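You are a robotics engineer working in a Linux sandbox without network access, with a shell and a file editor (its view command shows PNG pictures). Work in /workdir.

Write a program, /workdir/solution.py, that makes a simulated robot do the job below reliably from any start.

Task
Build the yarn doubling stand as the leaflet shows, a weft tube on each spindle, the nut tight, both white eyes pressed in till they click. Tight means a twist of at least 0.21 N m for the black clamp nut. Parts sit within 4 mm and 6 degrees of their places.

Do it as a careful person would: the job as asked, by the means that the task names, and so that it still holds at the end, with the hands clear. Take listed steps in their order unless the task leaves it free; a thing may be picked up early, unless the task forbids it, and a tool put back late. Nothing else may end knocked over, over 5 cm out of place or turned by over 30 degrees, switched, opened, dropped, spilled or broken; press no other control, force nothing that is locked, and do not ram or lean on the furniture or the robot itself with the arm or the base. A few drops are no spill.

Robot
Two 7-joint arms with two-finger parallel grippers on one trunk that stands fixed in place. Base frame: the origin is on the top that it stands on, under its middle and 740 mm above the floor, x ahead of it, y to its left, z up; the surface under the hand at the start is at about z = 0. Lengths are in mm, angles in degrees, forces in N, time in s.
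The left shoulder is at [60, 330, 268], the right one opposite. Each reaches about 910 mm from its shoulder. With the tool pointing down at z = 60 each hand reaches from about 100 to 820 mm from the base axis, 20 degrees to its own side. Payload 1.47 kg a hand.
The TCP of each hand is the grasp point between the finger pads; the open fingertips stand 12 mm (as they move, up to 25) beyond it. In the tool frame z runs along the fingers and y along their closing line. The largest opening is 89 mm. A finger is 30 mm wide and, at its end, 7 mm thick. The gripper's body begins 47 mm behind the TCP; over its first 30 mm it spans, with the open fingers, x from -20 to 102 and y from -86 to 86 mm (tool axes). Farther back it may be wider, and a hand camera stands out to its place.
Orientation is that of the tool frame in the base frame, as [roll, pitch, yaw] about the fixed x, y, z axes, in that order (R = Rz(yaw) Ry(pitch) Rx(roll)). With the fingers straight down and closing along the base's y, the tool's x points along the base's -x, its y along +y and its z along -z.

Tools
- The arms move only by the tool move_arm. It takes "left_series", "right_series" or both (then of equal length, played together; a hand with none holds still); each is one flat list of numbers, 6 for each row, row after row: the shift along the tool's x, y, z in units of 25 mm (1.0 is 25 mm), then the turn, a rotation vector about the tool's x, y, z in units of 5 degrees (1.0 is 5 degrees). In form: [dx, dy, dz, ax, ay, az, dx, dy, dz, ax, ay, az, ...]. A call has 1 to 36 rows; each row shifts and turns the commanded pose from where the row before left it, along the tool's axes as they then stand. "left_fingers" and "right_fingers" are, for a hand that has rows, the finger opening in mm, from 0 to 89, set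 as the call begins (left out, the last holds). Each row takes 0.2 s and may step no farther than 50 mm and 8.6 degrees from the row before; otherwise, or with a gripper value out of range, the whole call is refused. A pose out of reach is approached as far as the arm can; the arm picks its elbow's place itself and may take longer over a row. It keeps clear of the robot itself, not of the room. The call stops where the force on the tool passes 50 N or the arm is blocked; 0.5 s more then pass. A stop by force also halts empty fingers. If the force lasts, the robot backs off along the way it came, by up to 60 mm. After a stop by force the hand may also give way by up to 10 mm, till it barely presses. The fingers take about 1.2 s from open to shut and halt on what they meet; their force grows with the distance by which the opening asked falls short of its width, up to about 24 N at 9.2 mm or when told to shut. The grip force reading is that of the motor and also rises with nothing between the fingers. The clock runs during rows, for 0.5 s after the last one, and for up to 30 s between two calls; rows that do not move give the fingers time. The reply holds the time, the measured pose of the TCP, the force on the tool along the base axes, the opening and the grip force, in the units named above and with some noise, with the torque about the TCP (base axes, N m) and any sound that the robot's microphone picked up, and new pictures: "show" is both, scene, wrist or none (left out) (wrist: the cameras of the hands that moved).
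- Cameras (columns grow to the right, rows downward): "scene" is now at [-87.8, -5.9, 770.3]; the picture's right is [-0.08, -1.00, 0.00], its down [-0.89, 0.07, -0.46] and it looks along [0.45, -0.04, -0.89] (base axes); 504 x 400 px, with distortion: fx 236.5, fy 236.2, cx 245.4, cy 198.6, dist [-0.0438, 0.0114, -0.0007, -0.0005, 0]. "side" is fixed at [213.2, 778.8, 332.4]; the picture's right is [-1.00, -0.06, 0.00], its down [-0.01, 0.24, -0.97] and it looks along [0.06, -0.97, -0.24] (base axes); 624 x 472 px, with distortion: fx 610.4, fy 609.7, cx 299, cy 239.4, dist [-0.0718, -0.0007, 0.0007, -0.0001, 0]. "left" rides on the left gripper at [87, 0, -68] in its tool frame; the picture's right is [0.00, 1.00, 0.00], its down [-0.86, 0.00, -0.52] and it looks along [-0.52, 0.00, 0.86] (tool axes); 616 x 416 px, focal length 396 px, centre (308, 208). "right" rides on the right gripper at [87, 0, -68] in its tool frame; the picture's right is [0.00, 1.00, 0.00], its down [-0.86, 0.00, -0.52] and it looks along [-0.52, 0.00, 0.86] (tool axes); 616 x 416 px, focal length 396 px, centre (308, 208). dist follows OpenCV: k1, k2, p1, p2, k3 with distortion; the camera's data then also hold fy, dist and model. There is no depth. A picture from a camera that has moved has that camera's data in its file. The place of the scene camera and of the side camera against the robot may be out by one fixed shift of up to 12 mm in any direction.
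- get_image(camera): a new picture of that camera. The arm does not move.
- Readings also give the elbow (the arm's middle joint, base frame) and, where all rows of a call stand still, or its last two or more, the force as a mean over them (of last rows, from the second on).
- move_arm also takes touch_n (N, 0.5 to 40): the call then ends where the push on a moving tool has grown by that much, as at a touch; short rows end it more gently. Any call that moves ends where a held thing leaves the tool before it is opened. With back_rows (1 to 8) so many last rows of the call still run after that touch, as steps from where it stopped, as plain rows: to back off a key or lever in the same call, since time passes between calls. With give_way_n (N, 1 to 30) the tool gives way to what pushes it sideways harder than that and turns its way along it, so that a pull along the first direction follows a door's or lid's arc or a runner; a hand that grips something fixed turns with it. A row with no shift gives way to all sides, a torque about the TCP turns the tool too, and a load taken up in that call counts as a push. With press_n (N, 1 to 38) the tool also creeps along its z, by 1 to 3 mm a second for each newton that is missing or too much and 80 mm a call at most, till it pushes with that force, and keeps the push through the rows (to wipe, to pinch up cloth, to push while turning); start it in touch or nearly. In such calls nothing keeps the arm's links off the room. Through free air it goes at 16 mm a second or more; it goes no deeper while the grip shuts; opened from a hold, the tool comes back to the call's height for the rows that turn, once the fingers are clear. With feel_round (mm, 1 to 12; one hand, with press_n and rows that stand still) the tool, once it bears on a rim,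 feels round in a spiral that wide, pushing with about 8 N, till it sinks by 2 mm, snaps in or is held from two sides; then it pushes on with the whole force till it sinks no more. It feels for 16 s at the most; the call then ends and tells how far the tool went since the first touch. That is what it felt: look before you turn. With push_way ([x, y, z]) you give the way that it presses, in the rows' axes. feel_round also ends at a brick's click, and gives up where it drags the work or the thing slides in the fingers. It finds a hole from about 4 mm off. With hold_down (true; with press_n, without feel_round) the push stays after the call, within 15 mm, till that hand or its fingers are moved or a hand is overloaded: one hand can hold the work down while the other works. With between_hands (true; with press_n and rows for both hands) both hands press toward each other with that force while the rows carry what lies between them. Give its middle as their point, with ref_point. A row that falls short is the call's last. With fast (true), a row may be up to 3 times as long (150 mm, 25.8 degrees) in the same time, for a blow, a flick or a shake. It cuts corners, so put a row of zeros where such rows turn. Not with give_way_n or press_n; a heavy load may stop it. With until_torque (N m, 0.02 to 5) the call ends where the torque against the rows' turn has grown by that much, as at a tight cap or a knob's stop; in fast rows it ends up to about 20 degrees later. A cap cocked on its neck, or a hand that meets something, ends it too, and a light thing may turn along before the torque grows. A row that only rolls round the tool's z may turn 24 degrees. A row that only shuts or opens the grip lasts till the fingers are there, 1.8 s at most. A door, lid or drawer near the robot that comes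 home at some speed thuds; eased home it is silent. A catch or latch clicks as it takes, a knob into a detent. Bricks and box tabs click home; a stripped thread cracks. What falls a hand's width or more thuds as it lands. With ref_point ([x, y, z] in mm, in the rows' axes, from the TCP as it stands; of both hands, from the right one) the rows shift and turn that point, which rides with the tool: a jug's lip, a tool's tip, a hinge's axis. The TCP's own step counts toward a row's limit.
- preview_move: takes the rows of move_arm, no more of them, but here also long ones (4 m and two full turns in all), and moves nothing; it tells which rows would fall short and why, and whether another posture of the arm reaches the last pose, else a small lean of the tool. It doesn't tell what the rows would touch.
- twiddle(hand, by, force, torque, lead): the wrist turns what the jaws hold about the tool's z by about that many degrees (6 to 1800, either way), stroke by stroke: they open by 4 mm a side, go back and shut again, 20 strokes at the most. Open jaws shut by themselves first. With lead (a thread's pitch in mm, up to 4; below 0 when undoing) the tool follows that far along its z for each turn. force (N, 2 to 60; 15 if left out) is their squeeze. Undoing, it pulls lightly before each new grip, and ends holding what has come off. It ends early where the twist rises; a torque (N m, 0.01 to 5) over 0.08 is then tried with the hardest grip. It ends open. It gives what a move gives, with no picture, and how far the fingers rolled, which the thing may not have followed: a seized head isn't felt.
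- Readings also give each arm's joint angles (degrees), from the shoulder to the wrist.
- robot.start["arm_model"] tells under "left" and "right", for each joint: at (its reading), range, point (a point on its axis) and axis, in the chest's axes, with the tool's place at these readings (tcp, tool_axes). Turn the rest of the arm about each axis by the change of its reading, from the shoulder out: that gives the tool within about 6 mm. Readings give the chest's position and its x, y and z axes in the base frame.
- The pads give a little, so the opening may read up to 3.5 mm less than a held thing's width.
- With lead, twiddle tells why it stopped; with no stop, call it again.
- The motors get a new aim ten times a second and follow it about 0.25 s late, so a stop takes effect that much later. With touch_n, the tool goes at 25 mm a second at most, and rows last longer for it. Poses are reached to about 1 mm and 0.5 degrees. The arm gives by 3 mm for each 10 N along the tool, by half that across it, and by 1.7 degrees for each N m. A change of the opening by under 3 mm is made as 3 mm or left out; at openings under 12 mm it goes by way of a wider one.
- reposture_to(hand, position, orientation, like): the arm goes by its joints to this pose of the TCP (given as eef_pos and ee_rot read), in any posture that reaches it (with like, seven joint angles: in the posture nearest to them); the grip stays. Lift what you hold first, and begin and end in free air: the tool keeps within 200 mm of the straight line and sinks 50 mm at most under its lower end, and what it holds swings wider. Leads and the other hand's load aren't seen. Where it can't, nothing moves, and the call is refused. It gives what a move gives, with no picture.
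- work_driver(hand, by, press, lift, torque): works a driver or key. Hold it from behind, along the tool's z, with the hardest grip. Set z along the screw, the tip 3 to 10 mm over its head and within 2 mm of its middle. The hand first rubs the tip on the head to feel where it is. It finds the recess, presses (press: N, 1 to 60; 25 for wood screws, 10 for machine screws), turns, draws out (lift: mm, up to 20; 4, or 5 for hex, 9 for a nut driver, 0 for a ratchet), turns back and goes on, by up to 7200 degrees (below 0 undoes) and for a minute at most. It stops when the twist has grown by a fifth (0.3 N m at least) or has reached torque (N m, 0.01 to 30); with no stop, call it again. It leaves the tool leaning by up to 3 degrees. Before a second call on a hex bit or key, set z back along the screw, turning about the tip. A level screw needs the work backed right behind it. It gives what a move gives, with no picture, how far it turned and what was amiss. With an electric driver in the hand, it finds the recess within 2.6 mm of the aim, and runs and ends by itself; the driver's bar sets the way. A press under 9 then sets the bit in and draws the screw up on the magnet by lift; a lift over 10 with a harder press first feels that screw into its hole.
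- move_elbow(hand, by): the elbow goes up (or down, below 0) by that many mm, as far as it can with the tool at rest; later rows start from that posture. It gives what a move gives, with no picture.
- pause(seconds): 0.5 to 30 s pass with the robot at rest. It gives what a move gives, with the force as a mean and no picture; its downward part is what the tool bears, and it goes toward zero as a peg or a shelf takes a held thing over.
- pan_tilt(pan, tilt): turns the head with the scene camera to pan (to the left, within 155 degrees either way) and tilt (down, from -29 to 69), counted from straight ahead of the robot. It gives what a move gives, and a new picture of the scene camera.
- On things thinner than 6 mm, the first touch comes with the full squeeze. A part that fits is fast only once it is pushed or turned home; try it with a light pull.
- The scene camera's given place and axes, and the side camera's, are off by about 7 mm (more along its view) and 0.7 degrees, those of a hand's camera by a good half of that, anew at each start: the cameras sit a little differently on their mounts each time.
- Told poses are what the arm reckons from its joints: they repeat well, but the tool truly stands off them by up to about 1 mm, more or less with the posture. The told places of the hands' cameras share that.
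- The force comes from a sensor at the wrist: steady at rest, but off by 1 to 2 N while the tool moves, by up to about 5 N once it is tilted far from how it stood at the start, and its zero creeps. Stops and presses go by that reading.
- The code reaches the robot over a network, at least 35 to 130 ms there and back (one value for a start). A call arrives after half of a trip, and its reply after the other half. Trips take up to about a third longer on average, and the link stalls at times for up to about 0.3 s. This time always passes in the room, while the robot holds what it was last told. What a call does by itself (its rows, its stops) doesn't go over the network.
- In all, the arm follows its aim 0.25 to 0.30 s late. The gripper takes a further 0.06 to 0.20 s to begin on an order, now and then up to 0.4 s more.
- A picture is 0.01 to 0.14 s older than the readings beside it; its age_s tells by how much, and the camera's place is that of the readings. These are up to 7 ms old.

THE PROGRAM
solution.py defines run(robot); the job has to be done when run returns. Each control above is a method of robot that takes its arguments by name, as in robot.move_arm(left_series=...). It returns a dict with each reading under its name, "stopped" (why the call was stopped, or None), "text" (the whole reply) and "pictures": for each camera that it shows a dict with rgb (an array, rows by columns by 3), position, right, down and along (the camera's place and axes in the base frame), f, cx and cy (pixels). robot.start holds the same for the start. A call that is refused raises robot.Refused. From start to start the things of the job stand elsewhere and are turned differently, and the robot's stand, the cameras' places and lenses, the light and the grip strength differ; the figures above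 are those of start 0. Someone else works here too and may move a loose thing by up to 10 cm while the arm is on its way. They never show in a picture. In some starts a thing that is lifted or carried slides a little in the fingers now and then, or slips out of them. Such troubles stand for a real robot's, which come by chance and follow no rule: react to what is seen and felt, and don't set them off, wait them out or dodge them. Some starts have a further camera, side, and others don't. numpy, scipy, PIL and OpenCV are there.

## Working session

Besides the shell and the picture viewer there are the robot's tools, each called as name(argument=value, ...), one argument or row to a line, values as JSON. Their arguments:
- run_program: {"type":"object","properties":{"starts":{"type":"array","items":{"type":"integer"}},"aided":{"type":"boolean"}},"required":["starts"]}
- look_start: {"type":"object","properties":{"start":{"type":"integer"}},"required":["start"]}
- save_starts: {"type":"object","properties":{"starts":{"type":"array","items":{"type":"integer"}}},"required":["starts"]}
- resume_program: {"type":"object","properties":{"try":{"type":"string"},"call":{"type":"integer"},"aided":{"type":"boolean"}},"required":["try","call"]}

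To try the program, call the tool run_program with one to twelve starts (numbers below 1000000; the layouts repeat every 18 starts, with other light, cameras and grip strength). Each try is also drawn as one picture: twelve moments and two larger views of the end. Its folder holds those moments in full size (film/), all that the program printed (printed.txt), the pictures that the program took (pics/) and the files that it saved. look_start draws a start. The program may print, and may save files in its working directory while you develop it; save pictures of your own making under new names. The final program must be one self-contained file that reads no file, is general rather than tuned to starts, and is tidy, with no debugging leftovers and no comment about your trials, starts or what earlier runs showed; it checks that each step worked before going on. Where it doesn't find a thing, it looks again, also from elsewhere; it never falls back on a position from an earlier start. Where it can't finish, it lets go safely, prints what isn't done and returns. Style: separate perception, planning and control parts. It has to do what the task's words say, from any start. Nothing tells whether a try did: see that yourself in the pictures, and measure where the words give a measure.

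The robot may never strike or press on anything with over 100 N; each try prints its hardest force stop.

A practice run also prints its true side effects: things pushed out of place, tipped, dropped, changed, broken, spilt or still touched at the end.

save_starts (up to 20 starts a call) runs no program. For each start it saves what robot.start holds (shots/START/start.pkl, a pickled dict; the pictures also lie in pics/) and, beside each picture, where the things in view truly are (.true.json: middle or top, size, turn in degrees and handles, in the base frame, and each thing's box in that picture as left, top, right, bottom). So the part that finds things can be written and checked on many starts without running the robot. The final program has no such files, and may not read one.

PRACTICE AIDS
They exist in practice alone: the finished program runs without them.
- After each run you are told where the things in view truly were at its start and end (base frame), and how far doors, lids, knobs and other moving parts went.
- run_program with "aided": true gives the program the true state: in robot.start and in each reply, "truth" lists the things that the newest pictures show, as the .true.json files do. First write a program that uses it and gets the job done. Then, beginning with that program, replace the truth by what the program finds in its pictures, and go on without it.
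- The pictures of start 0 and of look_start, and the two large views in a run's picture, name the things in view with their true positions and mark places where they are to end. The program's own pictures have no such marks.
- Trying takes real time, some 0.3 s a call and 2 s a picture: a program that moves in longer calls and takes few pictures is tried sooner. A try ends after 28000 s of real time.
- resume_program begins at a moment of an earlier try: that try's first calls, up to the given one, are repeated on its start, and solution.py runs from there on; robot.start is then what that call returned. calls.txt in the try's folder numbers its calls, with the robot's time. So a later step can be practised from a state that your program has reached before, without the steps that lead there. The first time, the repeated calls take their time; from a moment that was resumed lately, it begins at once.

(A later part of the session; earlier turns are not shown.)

```bash
cd /workdir && cat src/d_control.py && cat src/a_geo.py
```

```text
# ======================================================================================
# Control
# ======================================================================================

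class Setback(Exception):
    """A step did not work out."""


class Hand:
    """One arm with its gripper and camera, and what it holds."""

    def __init__(self, robot, side):
        self.robot, self.side, self.reply = robot, side, robot.start
        self.kinematics, self.camera = Kinematics(robot.start, side), Camera()
        self.aim, self.sounds = self.pose, ""
        self.load, self.hold, self.width = None, None, None     # hold: the load's pose in the tool

    def reading(self, name):
        return np.array(self.reply[f"{self.side}_{name}"], float)

    @property
    def pose(self):
        return reported_pose(self.reply, self.side)

    @property
    def opening(self):
        return float(self.reading("width"))

    @property
    def joints(self):
        return self.reading("joint angles")

    @property
    def force(self):
        return self.reading("ft_force")

    @property
    def stop(self):
        return self.reply["stopped"] or ""

    @property
    def load_pose(self):
        return self.pose @ self.hold

    @property
    def parked(self):
        return norm(difference(self.pose, self.lookout())) < 10

    def lookout(self, out=420, ahead=370):
        """A pose high over the table on the hand's own side, with the camera looking down."""
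        return frame((ahead, out * np.sign(self.kinematics.shoulder[1]), 330), tool_down(0, 20))

    def heard_click(self):
        return "snap" in self.sounds or "click" in self.sounds

    def body(self, spare):
        return Body(self.opening, self.load and carry(self.hold, self.load.shape.skin), spare)

    def solids(self):
        return self.kinematics.links(self.joints) + [
            solid.at(self.pose) for solid in finger_solids(self.opening) + HAND_SOLIDS]

    def call(self, control, **arguments):
        try:
            self.reply = getattr(self.robot, control)(**arguments)
        except self.robot.Refused as refusal:
            self.aim = self.pose
            raise Setback(f"the {self.side} arm refused a move ({refusal})") from None
        self.sounds += str(self.reply.get("heard", ""))
        if self.load and (self.opening < 0.5 * self.width or "left the tool" in self.stop):
            kind, self.load, self.aim = self.load.kind, None, self.pose
            self.wait(fingers=self.width + 13)
            raise Setback(f"the {kind} slipped out of the fingers")

    def follow(self, path, fingers=None, **options):
        """Moves through the poses; tells whether something stopped the hand."""
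        if fingers is not None:
            options[self.side + "_fingers"] = float(np.clip(fingers, 0, 89))
        while path:
            rows, path = [], leg(self.aim, path[0]) + path[1:]
            for pose in path[:36]:
                step, self.aim = inverse(self.aim) @ pose, pose
                rows += [*(step[:3, 3] / 25), *(turn_vector(step) / 5)]
            self.call("move_arm", **options, **{self.side + "_series": [float(v) for v in rows]})
            if self.stop:
                reached = min(path, key=lambda p: norm(difference(p, self.pose)))
                self.aim = frame(self.pose[:3, 3], reached)
                return True
            lag, path = difference(self.pose, self.aim), path[36:]
            if norm(self.force) < 3 and (norm(lag[:3]) > 2.5 or norm(lag[3:]) > 1.5):
                self.aim = self.pose
        return False

    def move(self, goal, step=30.0, **options):
        return self.follow(leg(self.aim, goal, step), **options)

    def shift(self, by, step=30.0, **options):
        return self.move(shifted(self.aim, by), step, **options)

    def back_off(self, by):
        self.move(self.aim @ frame((0, 0, -by)), 8)

    def wait(self, rows=1, **options):
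        return self.follow([self.aim] * rows, **options)

    def feel(self, by, force):
        """Shifts till the tool meets a force, slowly over the last stretch."""
        near = shifted(self.aim, by - min(norm(by), 14) * unit(by))
        return self.follow(leg(self.aim, near, 3) + leg(near, shifted(self.aim, by), 1), touch_n=force)

    def settle(self, goal, point=(0, 0, 0), within=0.25):
        """Brings a point of the tool's frame exactly over its place, against the joints' friction."""
        self.follow(leg(self.aim, goal, 5) + [goal], touch_n=8)
        for gain in (0.8, 0.6, 0.5, 0.5, 0.5):
            error = (carry(goal, point) - carry(self.pose, point)) * (1, 1, 0)
            if not within < norm(error) < 4:
                break
            self.shift(gain * error)

    def reposture(self, pose):
        """Goes to a pose by the joints, ending with the elbow up."""
        joints = self.kinematics.posture(pose)
        if joints is None:
            raise Setback(f"a pose is out of the {self.side} arm's reach")
        angles = Rotation.from_matrix(pose[:3, :3]).as_euler("xyz", degrees=True)
        self.call("reposture_to", hand=self.side, position=pose[:3, 3].tolist(),
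                  orientation=angles.tolist(), like=joints.tolist())
        self.aim = self.pose if self.stop else pose

    def raise_elbow(self):
        """Lifts an elbow that has drifted sideways."""
        if abs(self.joints[2]) > 35:
            self.call("move_elbow", hand=self.side, by=200)

    def look(self, past_load=False):
        self.wait(2, show="wrist")
        load = self.load.shape.at(self.hold) if past_load and self.load else ()
        return View(self.reply["pictures"][self.side], self.camera, self.pose, self.opening, load)

    def grip(self, part, width):
        """Shuts the fingers on a part, which they centre and square between them."""
        self.wait(fingers=0)
        self.wait(2)
        if abs(self.opening - width) > 3.5:
            self.wait(fingers=width + 12)
            raise Setback(f"the fingers did not get hold of the {part.kind}")
        hold = inverse(self.pose) @ part.pose
        squared = turn_onto(hold[:3, 2], hold[:3, 2] * (1, 0, 1)) if abs(hold[1, 2]) < 0.3 else np.eye(3)
        self.load, self.width = part, self.opening
        self.hold = frame(hold[:3, 3] * (1, 0, 1), squared @ hold[:3, :3])

    def leave(self):
        """Counts the load as a thing of the scene again; gives it."""
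        part, self.load = self.load, None
        part.pose = self.load_pose
        return part

    def release(self):
        part = self.leave()
        self.wait(fingers=self.width + 13)
        self.wait()
        return part

    def screw(self, torque):
        """Turns what stands between the fingers down its thread; tells whether it was tight."""
        self.call("twiddle", hand=self.side, by=900, lead=1.0, torque=torque, force=15)
        self.aim = self.pose
        return "torque" in self.stop and abs(self.reply["fingers rolled"]) < 45


class Arms:
    """Both hands among the things of the scene: getting about and taking pictures."""

    # For each sweep over the table: how far ahead it runs, and how far out its viewpoints are.
    SWEEPS = ((370, 420, 220, 20), (360, 450, 240, 30), (310, 520, 320, 90), (450, 500, 280, 60))

    def __init__(self, robot):
        self.hands = [Hand(robot, "left"), Hand(robot, "right")]
        self.scene = Scene([hand.kinematics.shoulder for hand in self.hands])

    def other(self, hand):
        return self.hands[hand is self.hands[0]]

    def next_to(self, pose):
        return self.hands[int(pose[1, 3] < 0)]

    def obstacles(self, hand, *without):
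        return self.scene.solids(*without) + self.other(hand).solids()

    def travel(self, hand, goal):
        for _ in range(3):
            paths = (route(hand.kinematics, hand.joints, hand.aim, goal, hand.body(spare),
                           self.obstacles(hand)) for spare in (12, 4, 0))
            path = next(filter(None, paths), None)
            if path is None:
                raise Setback(f"the {hand.side} hand found no clear way")
            if hand.follow(path):
                raise Setback(f"the {hand.side} hand was stopped on its way")
            hand.raise_elbow()
            if norm(difference(hand.pose, goal)) < 4:
                return
        raise Setback(f"the {hand.side} hand fell short of its goal")

    def park(self, hand):
        if not hand.parked:
            self.travel(hand, hand.lookout())

    def reposture(self, hand, goal):
        try:
            hand.reposture(goal)
        except Setback:
            self.travel(hand, goal)

    def summon(self, hand):
        """Leaves the table to one hand, with its fingers open and out of the camera's way."""
        self.park(self.other(hand))
        if not hand.load and hand.opening < 85:
            hand.wait(fingers=89)

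    def view_from(self, hand, pose):
        self.travel(hand, pose)
        return hand.look(past_load=True)

    def sweep(self, hand, attempt=0):
        """Views of the hand's half of the table; each attempt has other viewpoints."""
        self.summon(hand)
        ahead, *outs = self.SWEEPS[attempt % len(self.SWEEPS)]
        return [self.view_from(hand, hand.lookout(out, ahead)) for out in outs]

    def views_of(self, hand, point, screens, nearest, offset):
        """Views of a point from two sides."""
        self.summon(hand)
        poses = plan_views(hand.kinematics, point, hand.body(12), self.obstacles(hand), screens,
                           nearest, offset)
        if not poses:
            raise Setback(f"the {hand.side} hand found no place to look from")
        return [self.view_from(hand, pose) for pose in poses]

    def rolled_views(self, hand, point, rolls):
        """Views straight down with the TCP at a point, as the tool rolls."""
        heading, views = hand.kinematics.heading(point), []
        for roll in rolls:
            go = self.reposture if views else self.travel
            go(hand, frame(point, tool_down(heading + roll)))
            views.append(hand.look())
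        return views
"""Builds the yarn doubling stand: spindles, weft tubes, post, guide bar, clamp nut, thread eyes.

The file has five parts: geometry and shapes, perception, planning, control, and the job.
Lengths are in mm, angles in degrees, forces in N; a pose is a 4 x 4 matrix in the base frame.
"""
import itertools
from collections import namedtuple
from contextlib import suppress
from functools import cache, cached_property, partial

import cv2
import numpy as np
from scipy.optimize import least_squares
from scipy.spatial.transform import Rotation

# ======================================================================================
# Geometry and shapes
# ======================================================================================

X, Y, Z = np.eye(3)


def norm(v):
    return np.linalg.norm(v, axis=-1)


def unit(v):
    v = np.asarray(v, float)
    return v / (norm(v)[..., None] + 1e-12)


def turn(axis, angle=1.0):
    return Rotation.from_rotvec(np.asarray(axis, float) * angle, degrees=True).as_matrix()


def turn_vector(rotation):
    return Rotation.from_matrix(rotation[:3, :3]).as_rotvec(degrees=True)


def angle_between(a, b):
    return float(np.degrees(np.arccos(np.clip(unit(a) @ unit(b), -1, 1))))


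def turn_onto(a, b):
    """The smallest rotation that takes direction a to direction b."""
    axis = np.cross(a, b)
    if norm(axis) < 1e-9:
        axis = np.cross(a, X if abs(unit(a)[0]) < 0.9 else Y)
    return turn(unit(axis), angle_between(a, b))


def bearing(v):
    return float(np.degrees(np.arctan2(v[1], v[0])))


def wrap(angle, period=360):
    return (angle + period / 2) % period - period / 2


def frame(position=(0, 0, 0), rotation=np.eye(3)):
    pose = np.eye(4)
    pose[:3, :3], pose[:3, 3] = rotation[:3, :3], position
    return pose


def inverse(pose):
    return frame(-pose[:3, 3] @ pose[:3, :3], pose[:3, :3].T)


def carry(pose, points):
    return np.asarray(points, float) @ pose[:3, :3].T + pose[:3, 3]


def shifted(pose, shift):
    return frame(pose[:3, 3] + shift, pose)


def nudged(pose, step):
    """The pose shifted by step[:3] and turned about its own origin by step[3:]."""
    return frame(pose[:3, 3] + step[:3], turn(step[3:]) @ pose[:3, :3])


def apart(pose, other):
    return norm(pose[:3, 3] - other[:3, 3])


def difference(pose, origin):
    return np.r_[pose[:3, 3] - origin[:3, 3], turn_vector(pose[:3, :3] @ origin[:3, :3].T)]


class Solid:
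    """A box, or a cylinder about its own z: its pose, half sizes and upright bores (x, radius)."""

    def __init__(self, pose, half, round_=False, bores=()):
        self.pose, self.half, self.round, self.bores = pose, np.array(half, float), round_, bores

    def at(self, pose):
        return Solid(pose @ self.pose, self.half, self.round, self.bores)

    def local(self, points):
        return (points - self.pose[:3, 3]) @ self.pose[:3, :3]

    def distance(self, points):
        p = self.local(points)
        if self.round:
            q = np.stack([np.hypot(p[..., 0], p[..., 1]), abs(p[..., 2])], -1) - self.half[1:]
        else:
            q = abs(p) - self.half
        distance = norm(np.maximum(q, 0)) + np.minimum(q.max(-1), 0)
        for x, radius in self.bores:
            distance = np.maximum(distance, radius - np.hypot(p[..., 0] - x, p[..., 1]))
        return distance

    def hides(self, points, eye, grow):
        """Which of the lines from the eye to the points pass through the grown solid."""
        start = self.local(eye)
        way = self.local(points) - start + 1e-9
        half = self.half + grow
        a, b = (-half - start) / way, (half - start) / way
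        enter, leave = np.minimum(a, b).max(-1), np.maximum(a, b).min(-1)
        if self.round:
            length = (way[:, :2] ** 2).sum(-1)
            middle = -(way[:, :2] @ start[:2]) / length
            square = middle ** 2 - (start[:2] @ start[:2] - half[0] ** 2) / length
            chord = np.sqrt(np.maximum(square, 0))
            enter, leave = np.maximum(enter, middle - chord), np.minimum(leave, middle + chord)
        return np.maximum(enter, 0) < np.minimum(leave, 1)

    def skin(self, spacing):
        """Points on the surface."""
        ticks = [np.linspace(-1, 1, max(int(np.ceil(2 * h / spacing)), 1) + 1) for h in self.half]
        p = np.stack(np.meshgrid(*ticks), -1).reshape(-1, 3)
        p = p[abs(p).max(1) > 0.999]
        if self.round:
            p[:, :2] = unit(p[:, :2]) * abs(p[:, :2]).max(1, keepdims=True)
        return carry(self.pose, p * self.half)


def box(centre, size, bores=()):
    return Solid(frame(centre), np.array(size) / 2, bores=bores)


def cylinder(radius, low, high, centre=(0, 0)):
    return Solid(frame((*centre, (low + high) / 2)), (radius, radius, (high - low) / 2), True)


# Kinds of edge: a crease, one that shows only in outline, a hole's rim, one that always shows.
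SHARP, SMOOTH, RIM, BRINK = range(4)


class Shape:
    """A rigid thing: solids for clearance and hiding, and the edges that a camera can see."""

    def __init__(self, colour, solids, spacing):
        self.colour, self.solids, self.spacing = colour, solids, spacing
        self.creases = np.zeros((0, 13))    # point, tangent, two face normals, kind
        self.rings = np.zeros((0, 4))       # radius, z and normal (radial, axial) on a round face
        self.skin = np.vstack([solid.skin(max(spacing, 3)) for solid in solids])
        self.half = abs(self.skin).max(0)
        self.reach = norm(self.skin).max()
        self.lengthwise = np.eye(3)[self.half.argmax()]

    def at(self, pose):
        return [solid.at(pose) for solid in self.solids]

    def lowest(self, pose):
        return carry(pose, self.skin)[:, 2].min()

    def _add(self, points, tangent, first, second, kind):
        columns = [np.broadcast_to(c, points.shape) for c in (points, tangent, first, second)]
        self.creases = np.vstack([self.creases, np.c_[(*columns, np.full(len(points), kind))]])

    def line(self, a, b, first, second, kind=SHARP):
        a, b = np.array(a, float), np.array(b, float)
        count = max(6, int(norm(b - a) / self.spacing))
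        along = (np.arange(count) + 1) / (count + 1)
        self._add(a + along[:, None] * (b - a), unit(b - a), first, second, kind)
        return self

    def box_edges(self, solid, foot=True):
        for i, j, k in ((0, 1, 2), (1, 2, 0), (2, 0, 1)):
            for s, t in itertools.product((-1, 1), repeat=2):
                first, second, way = s * np.eye(3)[j], t * np.eye(3)[k], np.eye(3)[i] * solid.half
                middle = solid.pose[:3, 3] + (first + second) * solid.half
                if foot or (first + second)[2] > 0:
                    self.line(middle - way, middle + way, first, second, SHARP if foot else BRINK)
        return self

    def circle(self, centre, radius, first, second, kind):
        """A round edge; the normals of its two faces are given as (radial, axial)."""
        angles = np.linspace(0, 2 * np.pi, max(16, int(2 * np.pi * radius / self.spacing)), False)
        radial = np.c_[np.cos(angles), np.sin(angles), 0 * angles]
        self._add(centre + radius * radial, np.cross(Z, radial), first[0] * radial + first[1] * Z,
                  second[0] * radial + second[1] * Z, kind)
        return self

    def hole(self, centre, radius, facing=1):
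        return self.circle(np.array(centre, float), radius, (0, facing), (0, facing), RIM)

    def square_hole(self, centre, side):
        for out in (X, Y, -X, -Y):
            middle, way = np.array(centre) + out * side / 2, np.cross(Z, out) * side / 2
            self.line(middle - way, middle + way, Z, Z, RIM)
        return self

    def lathe(self, profile, ends=SHARP):
        """A turned outline, as (radius, z) from the bottom face up to the top face."""
        profile = np.array(profile, float)
        steps = np.diff(profile, axis=0)
        normals = np.vstack([(0, -1), unit(np.c_[steps[:, 1], -steps[:, 0]]), (0, 1)])
        for (radius, z), below, above in zip(profile, normals, normals[1:]):
            if below[0] * above[1] - below[1] * above[0] > 0:
                flat = max(abs(below[1]), abs(above[1])) > 0.99
                self.circle(z * Z, radius, below, above, ends if flat else SMOOTH)
        for start, step, normal in zip(profile, steps, normals[1:]):
            count = int(round(abs(step[1]) / self.spacing))
            for share in (np.arange(count) + 0.5) / max(count, 1):
                self.rings = np.vstack([self.rings, np.r_[start + share * step, normal]])
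        return self

    def edges(self, eye):
        """Edges seen from an eye in the shape's frame: point, tangent, outward, outline, rim."""
        point, tangent, first, second = (self.creases[:, i:i + 3] for i in (0, 3, 6, 9))
        kind = self.creases[:, 12]
        sight = unit(eye - point)
        a, b = (first * sight).sum(1), (second * sight).sum(1)
        outline, rim = a * b < 0, kind == RIM
        seen = outline | (np.minimum(a, b) > np.array([0.12, 1, 0.3, 0])[kind.astype(int)])
        outward = np.where(rim[:, None], np.cross(tangent, Z), unit(
            first * abs(b)[:, None] + second * abs(a)[:, None]))
        rows = [np.c_[point, tangent, outward, outline, rim][seen]]
        radius, z, across, along = self.rings.T
        cosine = (radius - along / across * (eye[2] - z)) / (np.hypot(*eye[:2]) + 1e-9)
        for sign in (-1, 1):
            angle = np.arctan2(eye[1], eye[0]) + sign * np.arccos(np.clip(cosine, -1, 1))
            c, s = np.cos(angle), np.sin(angle)
            rows.append(np.c_[radius * c, radius * s, z, -along * c, -along * s, across,
                              across * c, across * s, along, 1 + 0 * z, 0 * z][abs(cosine) < 0.97])
        rows = np.vstack(rows)
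        for solid in self.solids:
            rows = rows[~solid.hides(rows[:, :3], eye, -0.4)]
        return rows[:, :3], rows[:, 3:6], rows[:, 6:9], rows[:, 9] > 0, rows[:, 10] > 0


RODS = ("spindle", "post", "bar")
PITCH = 80          # from the post to each spindle and each eye


def make_shapes():
    block = Shape("oak", [box((0, 0, 0), (270, 130, 34))], 8)
    block.box_edges(block.solids[0], foot=False).square_hole((0, 0, 17), 22.8)
    bar = Shape("wood", [box((0, 0, 2.5), (200, 28, 11)), box((55.6, 0, 0), (88.8, 28, 16)),
                         box((-55.6, 0, 0), (88.8, 28, 16))], 6)
    bar.box_edges(box((0, 0, 0), (200, 28, 16))).hole((0, 0, 8), 3.4).hole((0, 0, -3), 3.4, -1)
    bar.creases = bar.creases[(abs(bar.creases[:, 0]) > 11.2) | (bar.creases[:, 2] > -7)]
    for side in (-1, 1):
        bar.line((11.2 * side, -14, -8), (11.2 * side, 14, -8), -Z, -side * X)
        bar.line((-11.2, 14 * side, -3), (11.2, 14 * side, -3), -Z, side * Y)
    for x in (-PITCH, PITCH):
        block.hole((x, 0, 17), 4.3)
        bar.hole((x, 0, 8), 6.3).hole((x, 0, -8), 6.3, -1)
    spindle = Shape("steel", [cylinder(4, -58.8, 58.8), cylinder(2.8, -60, 60)], 4)
    spindle.lathe([(2.8, -60), (4, -58.8), (4, 58.8), (2.8, 60)])
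    post = Shape("wood", [box((0, 0, -10.5), (22, 22, 177.6)), box((0, 0, -10.5), (20, 20, 180)),
                          cylinder(3, 79.5, 100.5)], 4)
    post.lathe([(3, 79.5), (3, 100), (2.5, 100.5)], SMOOTH)
    for out in (X, Y, -X, -Y):
        side = np.cross(Z, out)
        post.line(11 * (out + side) - 99.3 * Z, 11 * (out + side) + 78.3 * Z, out, side)
        for up, end in ((Z, 79.5 * Z), (-Z, -100.5 * Z)):
            for middle, face in ((end + 9.8 * out, up), (end + 11 * out - 1.2 * up, out)):
                post.line(middle - 10 * side, middle + 10 * side, face, unit(out + up))
    nut = Shape("black", [cylinder(13.7, -3.5, 7.5), cylinder(7.5, -7.5, -2.5)], 2)
    nut.lathe([(7.5, -7.5), (7.5, -3.5), (13.7, -3.5), (13.7, 7.5)])
    nut.hole((0, 0, 7.5), 3.1).hole((0, 0, -7.5), 3.1, -1)
    eye = Shape("white", [cylinder(10.8, 0, 8), cylinder(9.5, 7, 10), cylinder(5.7, -8.5, 1),
                          cylinder(4.3, -10, -7.5)], 1.6)
    eye.lathe([(4.3, -10), (5.7, -8.5), (5.7, 0), (10.5, 0), (11, 7.5), (9.5, 10)])
    eye.hole((0, 0, 10), 4.7).hole((0, 0, -10), 2.7, -1)
    fittings = Shape("wood", [box((0, 0, 3), (170, 230, 6)), box((40, 75, 13), (60, 60, 26)),
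                              box((35, -70, 9), (90, 40, 18), ((-25, 6.6), (25, 6.6)))], 8)
    weft = Shape("wood", [box((0, 0, 3), (170, 170, 6)), box((0, 45, 14), (130, 40, 28))], 8)
    for board in (fittings, weft):
        for solid in board.solids:
            board.box_edges(solid, foot=False)
    fittings.hole((10, -70, 18), 6.6).hole((60, -70, 18), 6.6)
    shapes = {"block": block, "spindle": spindle, "post": post, "bar": bar, "nut": nut, "eye": eye,
              "fittings board": fittings, "weft board": weft}
    for colour in ("orange", "purple"):
        tube = Shape(colour, [cylinder(24, -34, 34), cylinder(20, -37.5, 37.5)], 4)
        tube.lathe([(20, -37.5), (24.2, -34), (24.2, 34), (20, 37.5)], SMOOTH)
        shapes[colour + " tube"] = tube.hole((0, 0, 37.5), 5.8).hole((0, 0, -37.5), 5.8, -1)
    return shapes


SHAPES = make_shapes()
CAMERA_ALONG = unit((-0.517, 0, 0.856))
CAMERA_MOUNT = frame((86.5, 0, -67.7), np.c_[Y, np.cross(CAMERA_ALONG, Y), CAMERA_ALONG])


def fingertip(opening):
    """How far the fingertips stand beyond the TCP; they swing on links 55 mm long."""
    return np.sqrt(55 ** 2 - ((opening - 18) / 2) ** 2) - 30


def finger_solids(opening):
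    tip, solids = fingertip(opening), []
    for side in (-1, 1):
        solids += [box((0, side * (opening / 2 + 3.5), tip - 7), (30, 7, 14)),
                   box((0, side * (opening / 2 + 6.5), tip - 31), (31, 13, 40)),
                   box((0, side * (opening / 2 + 15), tip - 48), (26, 26, 22)),
                   box((0, side * (opening * 0.4 + 30), tip - 66), (20, 44, 32))]
    return solids


HAND_SOLIDS = [box((0, 0, -68), (58, 104, 42)), box((0, 0, -122), (76, 104, 66)),
               box((-48, 0, -100), (28, 38, 42)), box((90, 0, -83), (36, 28, 38)),
               box((56, 0, -112), (44, 12, 40)), cylinder(46, -290, -155)]
```

```bash
cd /workdir && cat src/b_see.py
```

```text
# ======================================================================================
# Perception
# ======================================================================================

def sample(image, pixels):
    """Interpolated values of an image at an array of (column, row)."""
    grid = pixels.astype(np.float32).reshape(len(pixels), -1, 2)
    values = cv2.remap(image, grid, None, cv2.INTER_LINEAR, borderMode=cv2.BORDER_REPLICATE)
    return values.reshape(pixels.shape[:-1] + image.shape[2:])


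# Mean and spread of log(red / green), log(blue / green) and log brightness, against the table's.
COLOURS = {"table": ((0, 0, 0), (0.05, 0.05, 0.35)),
           "wood": ((0.36, -0.14, 0.15), (0.055, 0.07, 0.45)),
           "oak": ((0.6, -0.22, 0), (0.06, 0.08, 0.45)),
           "orange": ((0.82, -0.8, -0.3), (0.12, 0.18, 0.5)),
           "purple": ((0.66, 0.78, -0.3), (0.14, 0.16, 0.5)),
           "white": ((0.2, 0.1, 0.7), (0.05, 0.065, 0.3)),
           "black": ((0.21, 0.13, -0.7), (0.05, 0.065, 0.45))}


class Camera:
    """What has been learnt about one hand's camera: its mount, and how it shows the table."""

    def __init__(self):
        self.mount, self.table = CAMERA_MOUNT, np.array([-0.17, -0.19, 4.6])


class View:
    """One picture of a hand's camera, with the pose of the tool and what is in the camera's way."""

    def __init__(self, picture, camera, tool, opening, load=()):
        self.rgb, self.camera, self.tool = picture["rgb"], camera, tool
        self.focal, self.centre = picture["f"], np.array([picture["cx"], picture["cy"]]) - 0.5
        self.size = np.array(self.rgb.shape[1::-1])
        self.fingers = [solid.at(tool) for solid in (*finger_solids(opening), *load)]

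    @property
    def pose(self):
        return self.tool @ self.camera.mount

    @cached_property
    def smooth(self):
        """The picture in linear light, where blur does not shift an edge."""
        return cv2.GaussianBlur((self.rgb.astype(np.float32) / 255) ** 2.2, (0, 0), 0.7)

    @cached_property
    def clear(self):
        """One where no finger is in the way, else zero."""
        mask = np.ones(self.rgb.shape[:2], np.float32)
        for solid in self.fingers:
            hull = cv2.convexHull(self.project(solid.skin(50)).round().astype(np.int32))
            cv2.fillConvexPoly(mask, hull, 0)
        return cv2.erode(mask, np.ones((9, 9)))

    @cached_property
    def colours(self):
        """For each material, how likely each pixel shows it."""
        light = np.log(cv2.GaussianBlur(self.rgb.astype(np.float32), (0, 0), 1) + 10)
        tint = np.dstack([light[..., 0] - light[..., 1], light[..., 2] - light[..., 1], light.mean(-1)])
        green = (tint[..., 0] < -0.07) & (tint[..., 1] < 0)
        if green.mean() > 0.05:
            self.camera.table = np.median(tint[green][::7], 0)
        tint -= self.camera.table
        odds = np.array([-0.5 * (((tint - np.float32(mean)) / np.float32(spread)) ** 2).sum(-1)
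                         for mean, spread in COLOURS.values()])
        odds = np.exp(np.maximum(odds - odds.max(0), -30))
        maps = dict(zip(COLOURS, odds / odds.sum(0)))
        return {**maps, "steel": maps["white"] + maps["black"]}

    def unexplained(self, solids):
        """Zero along the edges of the boxes among the solids, else one."""
        mask = np.ones(self.rgb.shape[:2], np.float32)
        for solid in solids:
            corners = solid.skin(np.inf)
            if not solid.round and (carry(inverse(self.pose), corners)[:, 2] > 50).all():
                pixels = self.project(corners).round().astype(int).tolist()
                for a, bit in itertools.product(range(8), (1, 2, 4)):
                    cv2.line(mask, pixels[a], pixels[a ^ bit], 0, 5)
        return mask

    def pixel_size(self, point):
        return max((point - self.pose[:3, 3]) @ self.pose[:3, 2], 100) / self.focal

    def ground(self, pixels, level):
        """The points at a height that the pixels show."""
        flat = (np.asarray(pixels, float) - self.centre) / self.focal
        rays = flat @ self.pose[:3, :2].T + self.pose[:3, 2]
        return self.pose[:3, 3] + rays * (level - self.pose[2, 3]) / np.minimum(rays[..., 2:], -0.1)

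    def project(self, points, pose=None):
        pose = self.pose if pose is None else pose
        p = (points - pose[:3, 3]) @ pose[:3, :3]
        return p[..., :2] / np.maximum(p[..., 2:], 1) * self.focal + self.centre

    def shows(self, points, screens=(), margin=4):
        """Which points lie in the picture, with neither a finger nor a screen in front."""
        pixels, eye = self.project(points), self.pose[:3, 3]
        seen = ((pixels > margin) & (pixels < self.size - 1 - margin)).all(-1)
        for solid in self.fingers:
            seen &= ~solid.hides(points, eye, 0.6)
        for solid in screens:
            seen &= ~solid.hides(points, eye, -0.3)
        return seen


class Contour:
    """The edges of a shape at a pose as one view should show them."""

    def __init__(self, shape, pose, view, screens=()):
        self.view, self.pose, self.colour = view, pose, shape.colour
        edges = shape.edges(carry(inverse(pose), view.pose[:3, 3]))
        seen = view.shows(carry(pose, edges[0]), screens)
        self.share = seen.mean() if len(seen) else 0.0
        self.local, tangent, outward, self.outline, self.rim = (e[seen] for e in edges)
        self.pixels = view.project(carry(pose, self.local))
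        self.tangent = unit(view.project(carry(pose, self.local + 0.1 * tangent)) - self.pixels)
        normal = self.tangent[:, ::-1] * (1, -1)
        away = view.project(carry(pose, self.local + 0.1 * outward)) - self.pixels
        self.normal = normal * np.where((normal * away).sum(1) < 0, -1, 1)[:, None]

    def __len__(self):
        return len(self.local)

    def match(self, reach):
        """Seeks the picture's edges across the contour: their offsets (pixels) and clearness."""
        steps = np.arange(-reach - 1.5, reach + 1.6, 0.5)
        line = self.pixels[:, None] + steps[:, None] * self.normal[:, None]
        profile = sum(sample(self.view.smooth, line + side * self.tangent[:, None])
                      for side in (-1, 0, 1)) / 3
        change = profile[:, 2:] - profile[:, :-2]
        slope = norm(change)
        slope[self.rim[:, None] & (change.sum(-1) < 0)] *= 0.2
        before, here, after = slope[:, :-2], slope[:, 1:-1], slope[:, 2:]
        contrast = here / (norm(profile[:, 2:-2]) + 0.03)
        clearness = contrast ** 2 / (contrast ** 2 + 0.08 ** 2) * (here >= before) * (here > after)
        merit = clearness * contrast ** 0.3 * np.exp(-0.7 * (steps[2:-2] / reach) ** 2)
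        own = sample(self.view.colours[self.colour], line)
        parting = np.clip(own[:, :-4] - own[:, 4:], 0, 1)
        if reach > 2.5 and self.colour != "steel":
            merit[self.outline] *= 0.3 + parting[self.outline]
        best = np.arange(len(self)), merit.argmax(1)
        bend = np.maximum(2 * here[best] - before[best] - after[best], 1e-6)
        fraction = np.clip((after[best] - before[best]) / (2 * bend), -0.5, 0.5)
        self.offset, self.clearness = steps[2:-2][best[1]] + 0.5 * fraction, clearness[best]
        self.found = self.pixels + self.offset[:, None] * self.normal
        return self

    def support(self):
        """How well the picture bears out each point, from 0 to 1."""
        self.match(2.5)
        support = self.clearness / (1 + (self.offset / 1.4) ** 4)
        if self.colour != "steel":
            return support
        # Steel mirrors its surroundings at its outline, but shows a gleam down its middle.
        core = self.view.project(carry(self.pose, self.local * (0.2, 0.2, 0.96)))
        gleam = self.view.colours["steel"]
        return np.maximum(support, 0.6 * (sample(gleam, core) - sample(gleam, self.pixels + 3 * self.normal)))

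    def across(self, pose, way):
        """The share of each point's motion in the picture that crosses its edge, for a shift."""
        motion = self.view.project(carry(pose, self.local) + way) - self.pixels
        return (unit(motion) * self.normal).sum(1)

    def misfit(self, pose, camera_pose=None):
        pixels = self.view.project(carry(pose, self.local), camera_pose)
        return ((pixels - self.found) * self.normal).sum(1)

    def slopes(self, pose):
        """How the misfit changes with a nudge of the pose."""
        camera, points = self.view.pose, carry(pose, self.local)
        p = (points - camera[:3, 3]) @ camera[:3, :3]
        depthward = -(self.normal * p[:, :2]).sum(1) / p[:, 2]
        shift = np.c_[self.normal, depthward] @ camera[:3, :3].T * (self.view.focal / p[:, 2:])
        return np.c_[shift, np.radians(np.cross(points - pose[:3, 3], shift))]


def trust(shift, spin, axes=np.eye(3)):
    """Weights of a prior on a pose, from its spread in shift and turn along the given axes."""
    spread = np.r_[np.broadcast_to(shift, 3), np.broadcast_to(spin, 3)]
    return np.kron(np.eye(2), axes[:3, :3].T) / spread[:, None]


FLAT = trust((30, 30, 0.02), (0.01, 0.01, 30))
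FREE = trust(10, 15)


def contours(shape, pose, views, screens=()):
    return [c for c in (Contour(shape, pose, view, screens) for view in views) if len(c) > 7]


def fit(shape, pose, views, prior=FREE, screens=(), doubt=3.0):
    """Moves a pose, which may be out by doubt, till the shape's edges lie on those in the views."""
    anchor = pose
    widest = doubt / min(view.pixel_size(pose[:3, 3]) for view in views)
    for reach in np.geomspace(max(widest, 2), 1.5, 4 + int(widest / 5)):
        matched = [c.match(reach) for c in contours(shape, pose, views, screens)]
        if not matched:
            break
        weight = np.concatenate([c.clearness * np.where(c.rim, 2, 1) for c in matched])
        for _ in range(3):
            misfit = np.concatenate([c.misfit(pose) for c in matched])
            slopes = np.vstack([c.slopes(pose) for c in matched])
            weighted = slopes.T * weight / (1 + (misfit / (0.4 * reach)) ** 2) ** 2
            pull = prior.T @ prior
            pose = nudged(pose, -np.linalg.solve(
                weighted @ slopes + pull, weighted @ misfit + pull @ difference(pose, anchor)))
    return pose


def colour_share(shape, pose, views, screens=()):
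    """How much of the shape shows its own colour."""
    points = carry(pose, shape.skin[::len(shape.skin) // 150 + 1] * 0.85)
    shown = [sample(view.colours[shape.colour], view.project(points))[view.shows(points, screens)]
             for view in views]
    return np.concatenate(shown).sum() / (sum(map(len, shown)) + 5)


def looks_like(shape, pose, views, screens):
    """Whether a standing part has its colour; wood and steel take on that of their surroundings."""
    return shape.colour in ("wood", "steel") or colour_share(shape, pose, views, screens) > 0.25


def colour_rating(shape, pose, views, screens):
    """Whether the shape's colour fills it and ends at its outline, from 0 to 1."""
    alike = {"white": ("steel",), "steel": ("steel", "purple"), "wood": ()}.get(shape.colour, (shape.colour,))
    enough = 0.55 if shape.colour == "steel" else 0.75
    beyond = [0.0]
    for contour in contours(shape, pose, views, screens):
        same = sum(contour.view.colours[colour] for colour in alike) * contour.view.clear
        beyond.extend(sample(same, contour.pixels + 5 * contour.normal)[contour.outline])
    return min(1, colour_share(shape, pose, views, screens) / enough) * (1 - 0.7 * np.mean(beyond))


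def rating(shape, pose, views, screens=()):
    """How well the edges in the views bear a pose out, from 0 to 1."""
    support, weight, share = [0.0], [1e-6], 0.0
    for contour in contours(shape, pose, views, screens):
        support.extend(contour.support())
        weight.extend(1 + contour.rim)
        share += contour.share
    return np.average(support, weights=weight) * min(1, 2.5 * share)


def evidence(shape, pose, views, screens, way):
    """What speaks for a pose, less what speaks against it, among the edges that lie across a way."""
    return sum((c.support() - 0.3) @ ((1 + c.rim) * (0.05 + c.across(pose, way) ** 2))
               for c in contours(shape, pose, views, screens))


def slid(shape, pose, views, screens, way, span=18):
    """The few poses along a way at which the views bear a shape out best."""
    poses = [shifted(pose, step * way) for step in np.linspace(-span, span, 49)]
    return [p for _, p in distinct([(evidence(shape, p, views, screens, way), p) for p in poses], 2)[:3]]


def track(shape, pose, view, screens):
    """The pose of a held part, which may have slid between the pads: along them, or up or down."""
    views, (_, closing, along) = [view], view.tool[:3, :3].T
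    stayed = fit(shape, pose, views, trust((0.5, 1, 0.4), (1, 2, 1), view.tool), screens, 1.5)
    rated = [(1.3 * max(evidence(shape, stayed, views, screens, along), 0) + 0.5, stayed)]
    for way in (along, unit(Z - closing[2] * closing)):
        for guess in slid(shape, pose, views, screens, way):
            moved = fit(shape, guess, views, trust((0.5, 1, 1), (1, 2, 1), view.tool), screens, 1)
            rated.append((evidence(shape, moved, views, screens, along), moved))
    return max(rated, key=lambda item: item[0])[1]


def all_round(pose, step, axes=np.eye(3)):
    return [shifted(pose, axes[:3, :2] @ by) for by in itertools.product((-step, 0, step), repeat=2)]


def fit_widely(shape, pose, views, prior, screens, doubt, axes=np.eye(3)):
    """The best of fits that begin all round a pose, with its rating."""
    fits = [fit(shape, guess, views, prior, screens, doubt) for guess in all_round(pose, doubt, axes)]
    return max(((rating(shape, p, views, screens), p) for p in fits),
               key=lambda item: item[0] - 0.02 * apart(item[1], pose) / doubt)


def calibrate(camera, block, stations):
    """Finds the camera's true mount from views of the block, taken as the tool rolls at each
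    station; gives the block's pose and the worst view's rating."""
    shape, step = SHAPES["block"], np.zeros((1 + len(stations), 6))
    prior = np.array([[0.25] * 3 + [2] * 3] + [[0, 0, 3, 10, 10, 0]] * len(stations))
    views = [(index, view) for index, station in enumerate(stations, 1) for view in station]
    seen = [fit_widely(shape, block, [view], trust(5, 0.5), (), 6)[1] for _, view in views]
    for reach in (2, 3, 2, 1.5):
        matched = [(index, c.match(reach)) for pose, (index, view) in zip(seen, views)
                   for c in contours(shape, pose, [view])]

        def misfit(x):
            x = x.reshape(step.shape)
            mount = nudged(CAMERA_MOUNT, x[0])
            return np.concatenate([(x * prior).ravel()] + [
                c.misfit(nudged(block, x[index]), c.view.tool @ mount)
                * c.clearness / (1 + (c.offset / (0.4 * reach)) ** 2) for index, c in matched])

        step = least_squares(misfit, step.ravel(), max_nfev=8).x.reshape(step.shape)
        camera.mount = nudged(CAMERA_MOUNT, step[0])
        seen = [nudged(block, step[index]) for index, _ in views]
    return seen[-1], min(rating(shape, pose, [view]) for pose, (_, view) in zip(seen, views))


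WORK_AREA = np.array([(60, -640), (680, 640)])


def in_work_area(points):
    return ((points[..., :2] > WORK_AREA[0]) & (points[..., :2] < WORK_AREA[1])).all(-1)


def tumbled(shape, pose):
    """The ways in which a compact round part may stand, lean or lie at the same spot."""
    middle = shape.skin.mean(0)
    return [frame(carry(pose, middle), turn(Z, yaw) @ turn(Y, tilt)) @ frame(-middle)
            for tilt, step in ((0, 360), (30, 90), (85, 30), (180, 360)) for yaw in range(0, 360, step)]


def gaps(points, solids):
    return np.min([solid.distance(points) for solid in solids], 0)


def blob_guesses(shape, views, solids):
    """Groups of poses for a compact round part, one group for each spot of its colour and size."""
    spots = []
    for view in views:
        mask = (view.colours[shape.colour] * view.clear > 0.5).astype(np.uint8)
        mask = cv2.morphologyEx(mask, cv2.MORPH_OPEN, np.ones((3, 3)))
        _, _, stats, middles = cv2.connectedComponentsWithStats(mask)
        for (*_, width, height, area), middle in zip(stats[1:], middles[1:]):
            ray = np.array([view.ground(middle, shape.half.min() + up) for up in range(0, 220, 3)])
            scale = np.array([view.pixel_size(point) for point in ray])
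            size, gap = area * scale ** 2 / (np.pi * shape.half[0] ** 2), gaps(ray, solids)
            ray = ray[in_work_area(ray) & (size > 0.3) & (size < 4) & (gap > 2) & (gap < shape.reach + 5)
                      & (max(width, height) * scale < 4 * shape.reach)]
            if len(ray):
                shares = np.array([colour_share(shape, frame(point), views, solids) for point in ray])
                best = np.convolve(np.pad(shares, 1, "edge"), (1, 2, 1), "valid").argmax()
                spots.append((shares[best], frame(ray[best])))
    return [tumbled(shape, pose) for share, pose in distinct(spots, shape.half[0])[:6] if share > 0.3]


def resting_ways(kind):
    """The turns with which a long or flat thing can lie, its length along x."""
    if kind in ("post", "spindle"):
        return [turn(Y, 90)] + [turn(Y, -90)] * (kind == "post")
    if kind == "bar":
        return [turn(X, roll) for roll in (0, 90, 180, 270)]
    return [turn(Z, yaw) for yaw in {"block": (0,), "weft board": (0, 90, 180, 270)}.get(kind, (0, 180))]


def propped(shape, spot, eye, solids):
    """The frames, x along it, in which a long part that an eye sees at a spot can rest on the solids."""
    length, radius = shape.half.max(), shape.half.min()
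    levels = radius + np.array(list(itertools.product(range(0, 130, 3), repeat=2)))
    rays = carry(spot, [-length * X, length * X]) - eye
    ends = eye + rays * ((levels - eye[2]) / rays[:, 2])[..., None]
    middles, axes = ends.mean(1), unit(ends[:, 1] - ends[:, 0])
    gap = gaps(middles + np.linspace(-length, length, 20)[:, None, None] * axes, solids) - radius
    misfit = np.max([-gap.min(0), gap[:10].min(0), gap[10:].min(0)], 0)
    kept = []
    for i in np.argsort(misfit + 0.02 * levels.sum(1)):
        if misfit[i] < 2.5 and all(norm(levels[i] - levels[j]) > 14 for j in kept):
            kept.append(i)
    return [frame(middles[i], turn_onto(spot[:3, 0], axes[i]) @ spot[:3, :3]) for i in kept[:6]]


def rested(shape, pose, solids):
    """A lying rod's pose, raised or lowered by a little so that it bears on the solids."""
    along, slopes = np.linspace(-0.9, 0.9, 30) * shape.half[2], np.linspace(-0.08, 0.08, 33)
    gap = gaps(carry(pose, along[:, None] * Z), solids) - shape.half[0]
    rises = (-gap - slopes[:, None] * along).max(1)
    if abs(rises.min()) > 6:
        return pose
    tip = turn_onto(pose[:3, 2], pose[:3, 2] + slopes[rises.argmin()] * Z)
    return frame(pose[:3, 3] + rises.min() * Z, tip @ pose[:3, :3])


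def outline_spots(half, top, colour, view, solids, step=2.0):
    """Rated places for a rectangle of a colour, from a map of a view at the height of its top."""
    ticks = np.arange(-int(norm(half) / step) - 2, int(norm(half) / step) + 3) * step
    patch = np.stack(np.meshgrid(ticks, ticks), -1)
    corners = view.ground(view.size * ((0, 0), (0, 1), (1, 0), (1, 1)), top)[:, :2]
    low, high = np.maximum(corners.min(0), WORK_AREA[0]), np.minimum(corners.max(0), WORK_AREA[1])
    if (high - low < 50).any():
        return
    grid = np.stack(np.meshgrid(*map(np.arange, low, high, (step, step)), [top]), -1)[:, :, 0]
    pixels = view.project(grid)
    valid = sample(view.clear, pixels) * ((pixels > 3) & (pixels < view.size - 4)).all(-1)
    light = cv2.GaussianBlur(np.log(sample(view.smooth, pixels) + 0.02), (0, 0), 0.7)
    dx, dy = (cv2.Sobel(light, -1, *order, scale=1 / 8) for order in ((1, 0), (0, 1)))
    grain = ((dx + 1j * dy) ** 2).sum(-1) / ((dx ** 2 + dy ** 2).sum(-1) + 0.006)
    grain *= valid * sample(view.unexplained(solids), pixels)
    grain *= gaps(grid, [solid for solid in solids if solid.half[2] > 45]) > 0
    fill = sample(view.colours[colour], pixels) * valid
    if colour == "steel":       # cloth and paper have its colour too, but in broad patches
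        fill *= np.clip(2.5 - 4 * cv2.dilate(cv2.blur(fill, (15, 15)), np.ones((5, 5))), 0, 1)
    fill += 0.7 * (1 - valid)
    for yaw in np.arange(0, 180, 3.0):
        beyond = abs(patch @ turn(Z, yaw)[:2, :2]) - half
        rim = np.maximum(1 - abs(beyond.max(-1)) / step, 0) * np.sign(beyond[..., 0] - beyond[..., 1])
        inside = beyond.max(-1) < 0
        along = np.float32((grain * np.exp(-2j * np.radians(yaw))).real)
        score = (cv2.filter2D(along, -1, np.float32(rim / abs(rim).sum()), borderType=0)
                 * cv2.filter2D(fill, -1, np.float32(inside / inside.sum())))
        peak = np.unravel_index(score.argmax(), score.shape)
        yield score[peak], frame(grid[peak], turn(Z, yaw)), view.pose[:3, 3]


def outline_guesses(kind, views, solids):
    """Groups of poses for a long or flat thing, one group for each spot with its outline."""
    shape, ways = SHAPES[kind], [frame(rotation=way) for way in resting_ways(kind)]
    half = abs(ways[0][:2, :3]) @ shape.half
    top = carry(ways[0], shape.solids[0].skin(np.inf))[:, 2].max() - shape.lowest(ways[0])
    spots = [spot for view in views for spot in outline_spots(half, top, shape.colour, view, solids)]
    for _, spot, eye in distinct([spot for spot in spots if spot[0] > 0.08], 10)[:6]:
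        if kind in GRIPS:
            rests = [rest @ frame(-shape.half.min() * Z) for rest in propped(shape, spot, eye, solids)]
        else:
            rests = [shifted(spot, -top * Z)]
        if rests:
            yield [rest @ shifted(way, -shape.lowest(way) * Z) for rest in rests for way in ways]


def distinct(rated, spacing):
    """Items that begin with a merit and a pose, the best first, without those near a better one."""
    kept = []
    for item in sorted(rated, key=lambda item: -item[0]):
        if all(apart(item[1], other[1]) > spacing for other in kept):
            kept.append(item)
    return kept


def best_fit(kind, guesses, views, solids, doubt):
    """The guess that fits the views best and rests on something, refined, with its merit."""
    shape, prior, rated = SHAPES[kind], FREE if kind in GRIPS else FLAT, []
    near = [s for s in solids if s.distance(guesses[0][:3, 3]) < shape.reach + 150] or solids
    floors = [s for s in near if abs(s.pose[2, :3]).max() > 0.95] or near
    views = [v for v in views if v.shows(carry(guesses[0], shape.skin[::9])).any()] or views
    for guess in guesses:
        pose = fit(shape, guess, views, prior, near, doubt)
        points = carry(pose, shape.skin)
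        gap = max(gaps(points, floors).min(), -gaps(points, near).min()) if kind in GRIPS else 0
        rated.append((rating(shape, pose, views, near) - 0.03 * np.clip(gap - 1.5, 0, 8), pose))
    return max(rated, key=lambda item: item[0])


def polish(kind, pose, views, solids):
    """The best fit close to a pose, with its merit; edges that run on past a rod's ends lower that."""
    shape = SHAPES[kind]
    if kind not in RODS:
        return best_fit(kind, all_round(pose, 3), views, solids, 3)
    pose = slid(shape, pose, views, solids, pose[:3, :3] @ shape.lengthwise, 30)[0]
    merit, pose = best_fit(kind, all_round(pose, 3), views, solids, 3)
    beyond = max(rating(shape, pose @ frame(way * shape.half * shape.lengthwise), views, solids)
                 for way in (-2, 2))
    return merit - max(0, beyond - 0.25), pose


def measure(kind, pose, others, views, solids):
    """The exact pose, with its merit, of a part that is about at a pose but may lie another way."""
    shape, guesses = SHAPES[kind], [pose, *others]
    if shape.reach < 50:
        guesses += itertools.chain(*blob_guesses(shape, views, solids))
    elif kind == "bar":
        guesses += [pose @ frame(rotation=way) for way in resting_ways(kind)[1:]]
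    elif kind == "post":
        guesses += [pose @ frame((0, 0, -21), turn(X, 180))]
    merit, pose = best_fit(kind, [guess for guess in guesses if apart(guess, pose) < 25], views, solids, 5)
    if shape.reach > 50:
        merit, pose = polish(kind, pose, views, solids)
    if kind == "spindle":
        pose = rested(shape, pose, solids)
    if pose[2, 2] < 0 and kind.endswith(("tube", "spindle")):
        pose = pose @ frame(rotation=turn(X, 180))
    if kind not in ("post", "bar"):     # a round part's frame is spun so that its y is level
        pose = pose @ frame(rotation=turn(Z, bearing(pose[2, :2])))
    return merit * np.clip(2 * colour_rating(shape, pose, views, solids), 0.65, 1), pose


def search(kind, views, solids, riders=()):
    """Every place where the views show a thing of a kind, with its merit, the best first. Riders are
    solids that stand on it, in its frame."""
    shape, rated = SHAPES[kind], []
    groups = blob_guesses(shape, views, solids) if shape.reach < 50 else outline_guesses(kind, views, solids)
    for group in groups:
        screens = solids + [rider.at(group[0]) for rider in riders]
        merit, pose = best_fit(kind, group, views, screens, min(12, 0.4 * shape.reach))
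        if merit > 0.25:
            merit, pose = polish(kind, pose, views, screens)
        rated.append((merit * colour_rating(shape, pose, views, screens), pose))
    return distinct(rated, 15)


def search_at(kind, poses, views, solids):
    """How well the views show a part that stands at each of the poses, the best first."""
    fits = [fit_widely(SHAPES[kind], pose, views, trust(1, 0.5), solids, 2) for pose in poses]
    return distinct([item for item in fits if looks_like(SHAPES[kind], item[1], views, solids)], 15)


def bare(views, shape, pose):
    """Whether the views show nothing but table where a shape would lie, and round it."""
    points = np.vstack([carry(p, shape.skin[::9]) for p in all_round(pose, 15)]) * (1, 1, 0)
    seen = [sample(view.colours["table"], view.project(points)) * view.shows(points) for view in views]
    return np.max(seen, 0).mean() > 0.9


def find_leaflet(views):
    """The room that the leaflet takes up, from its foot at the far edge of views from above."""
    foot = []
    for view in views:
        rows = (cv2.erode(view.colours["table"], np.ones((3, 3))) > 0.5).argmax(0)
        foot += [view.ground((column, row), 0) for column, row in enumerate(rows) if row > 3]
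    foot = np.array(foot).reshape(-1, 3)
    best = []
    for yaw in np.arange(-30, 31) if len(foot) else ():
        local = foot @ turn(Z, yaw)
        line = local[abs(local[:, 0] - np.median(local[:, 0])) < 4]
        if len(line) > max(len(best), 100):
            best, facing = line, turn(Z, yaw)
    if not len(best):
        return []
    low, high = np.percentile(best, (0.3, 99.7), 0)
    slab = box((100, 0, 155), (210, high[1] - low[1] + 10, 330))
    return [slab.at(frame(facing @ (low + high) / 2, facing @ turn(Y, 25)))]
```

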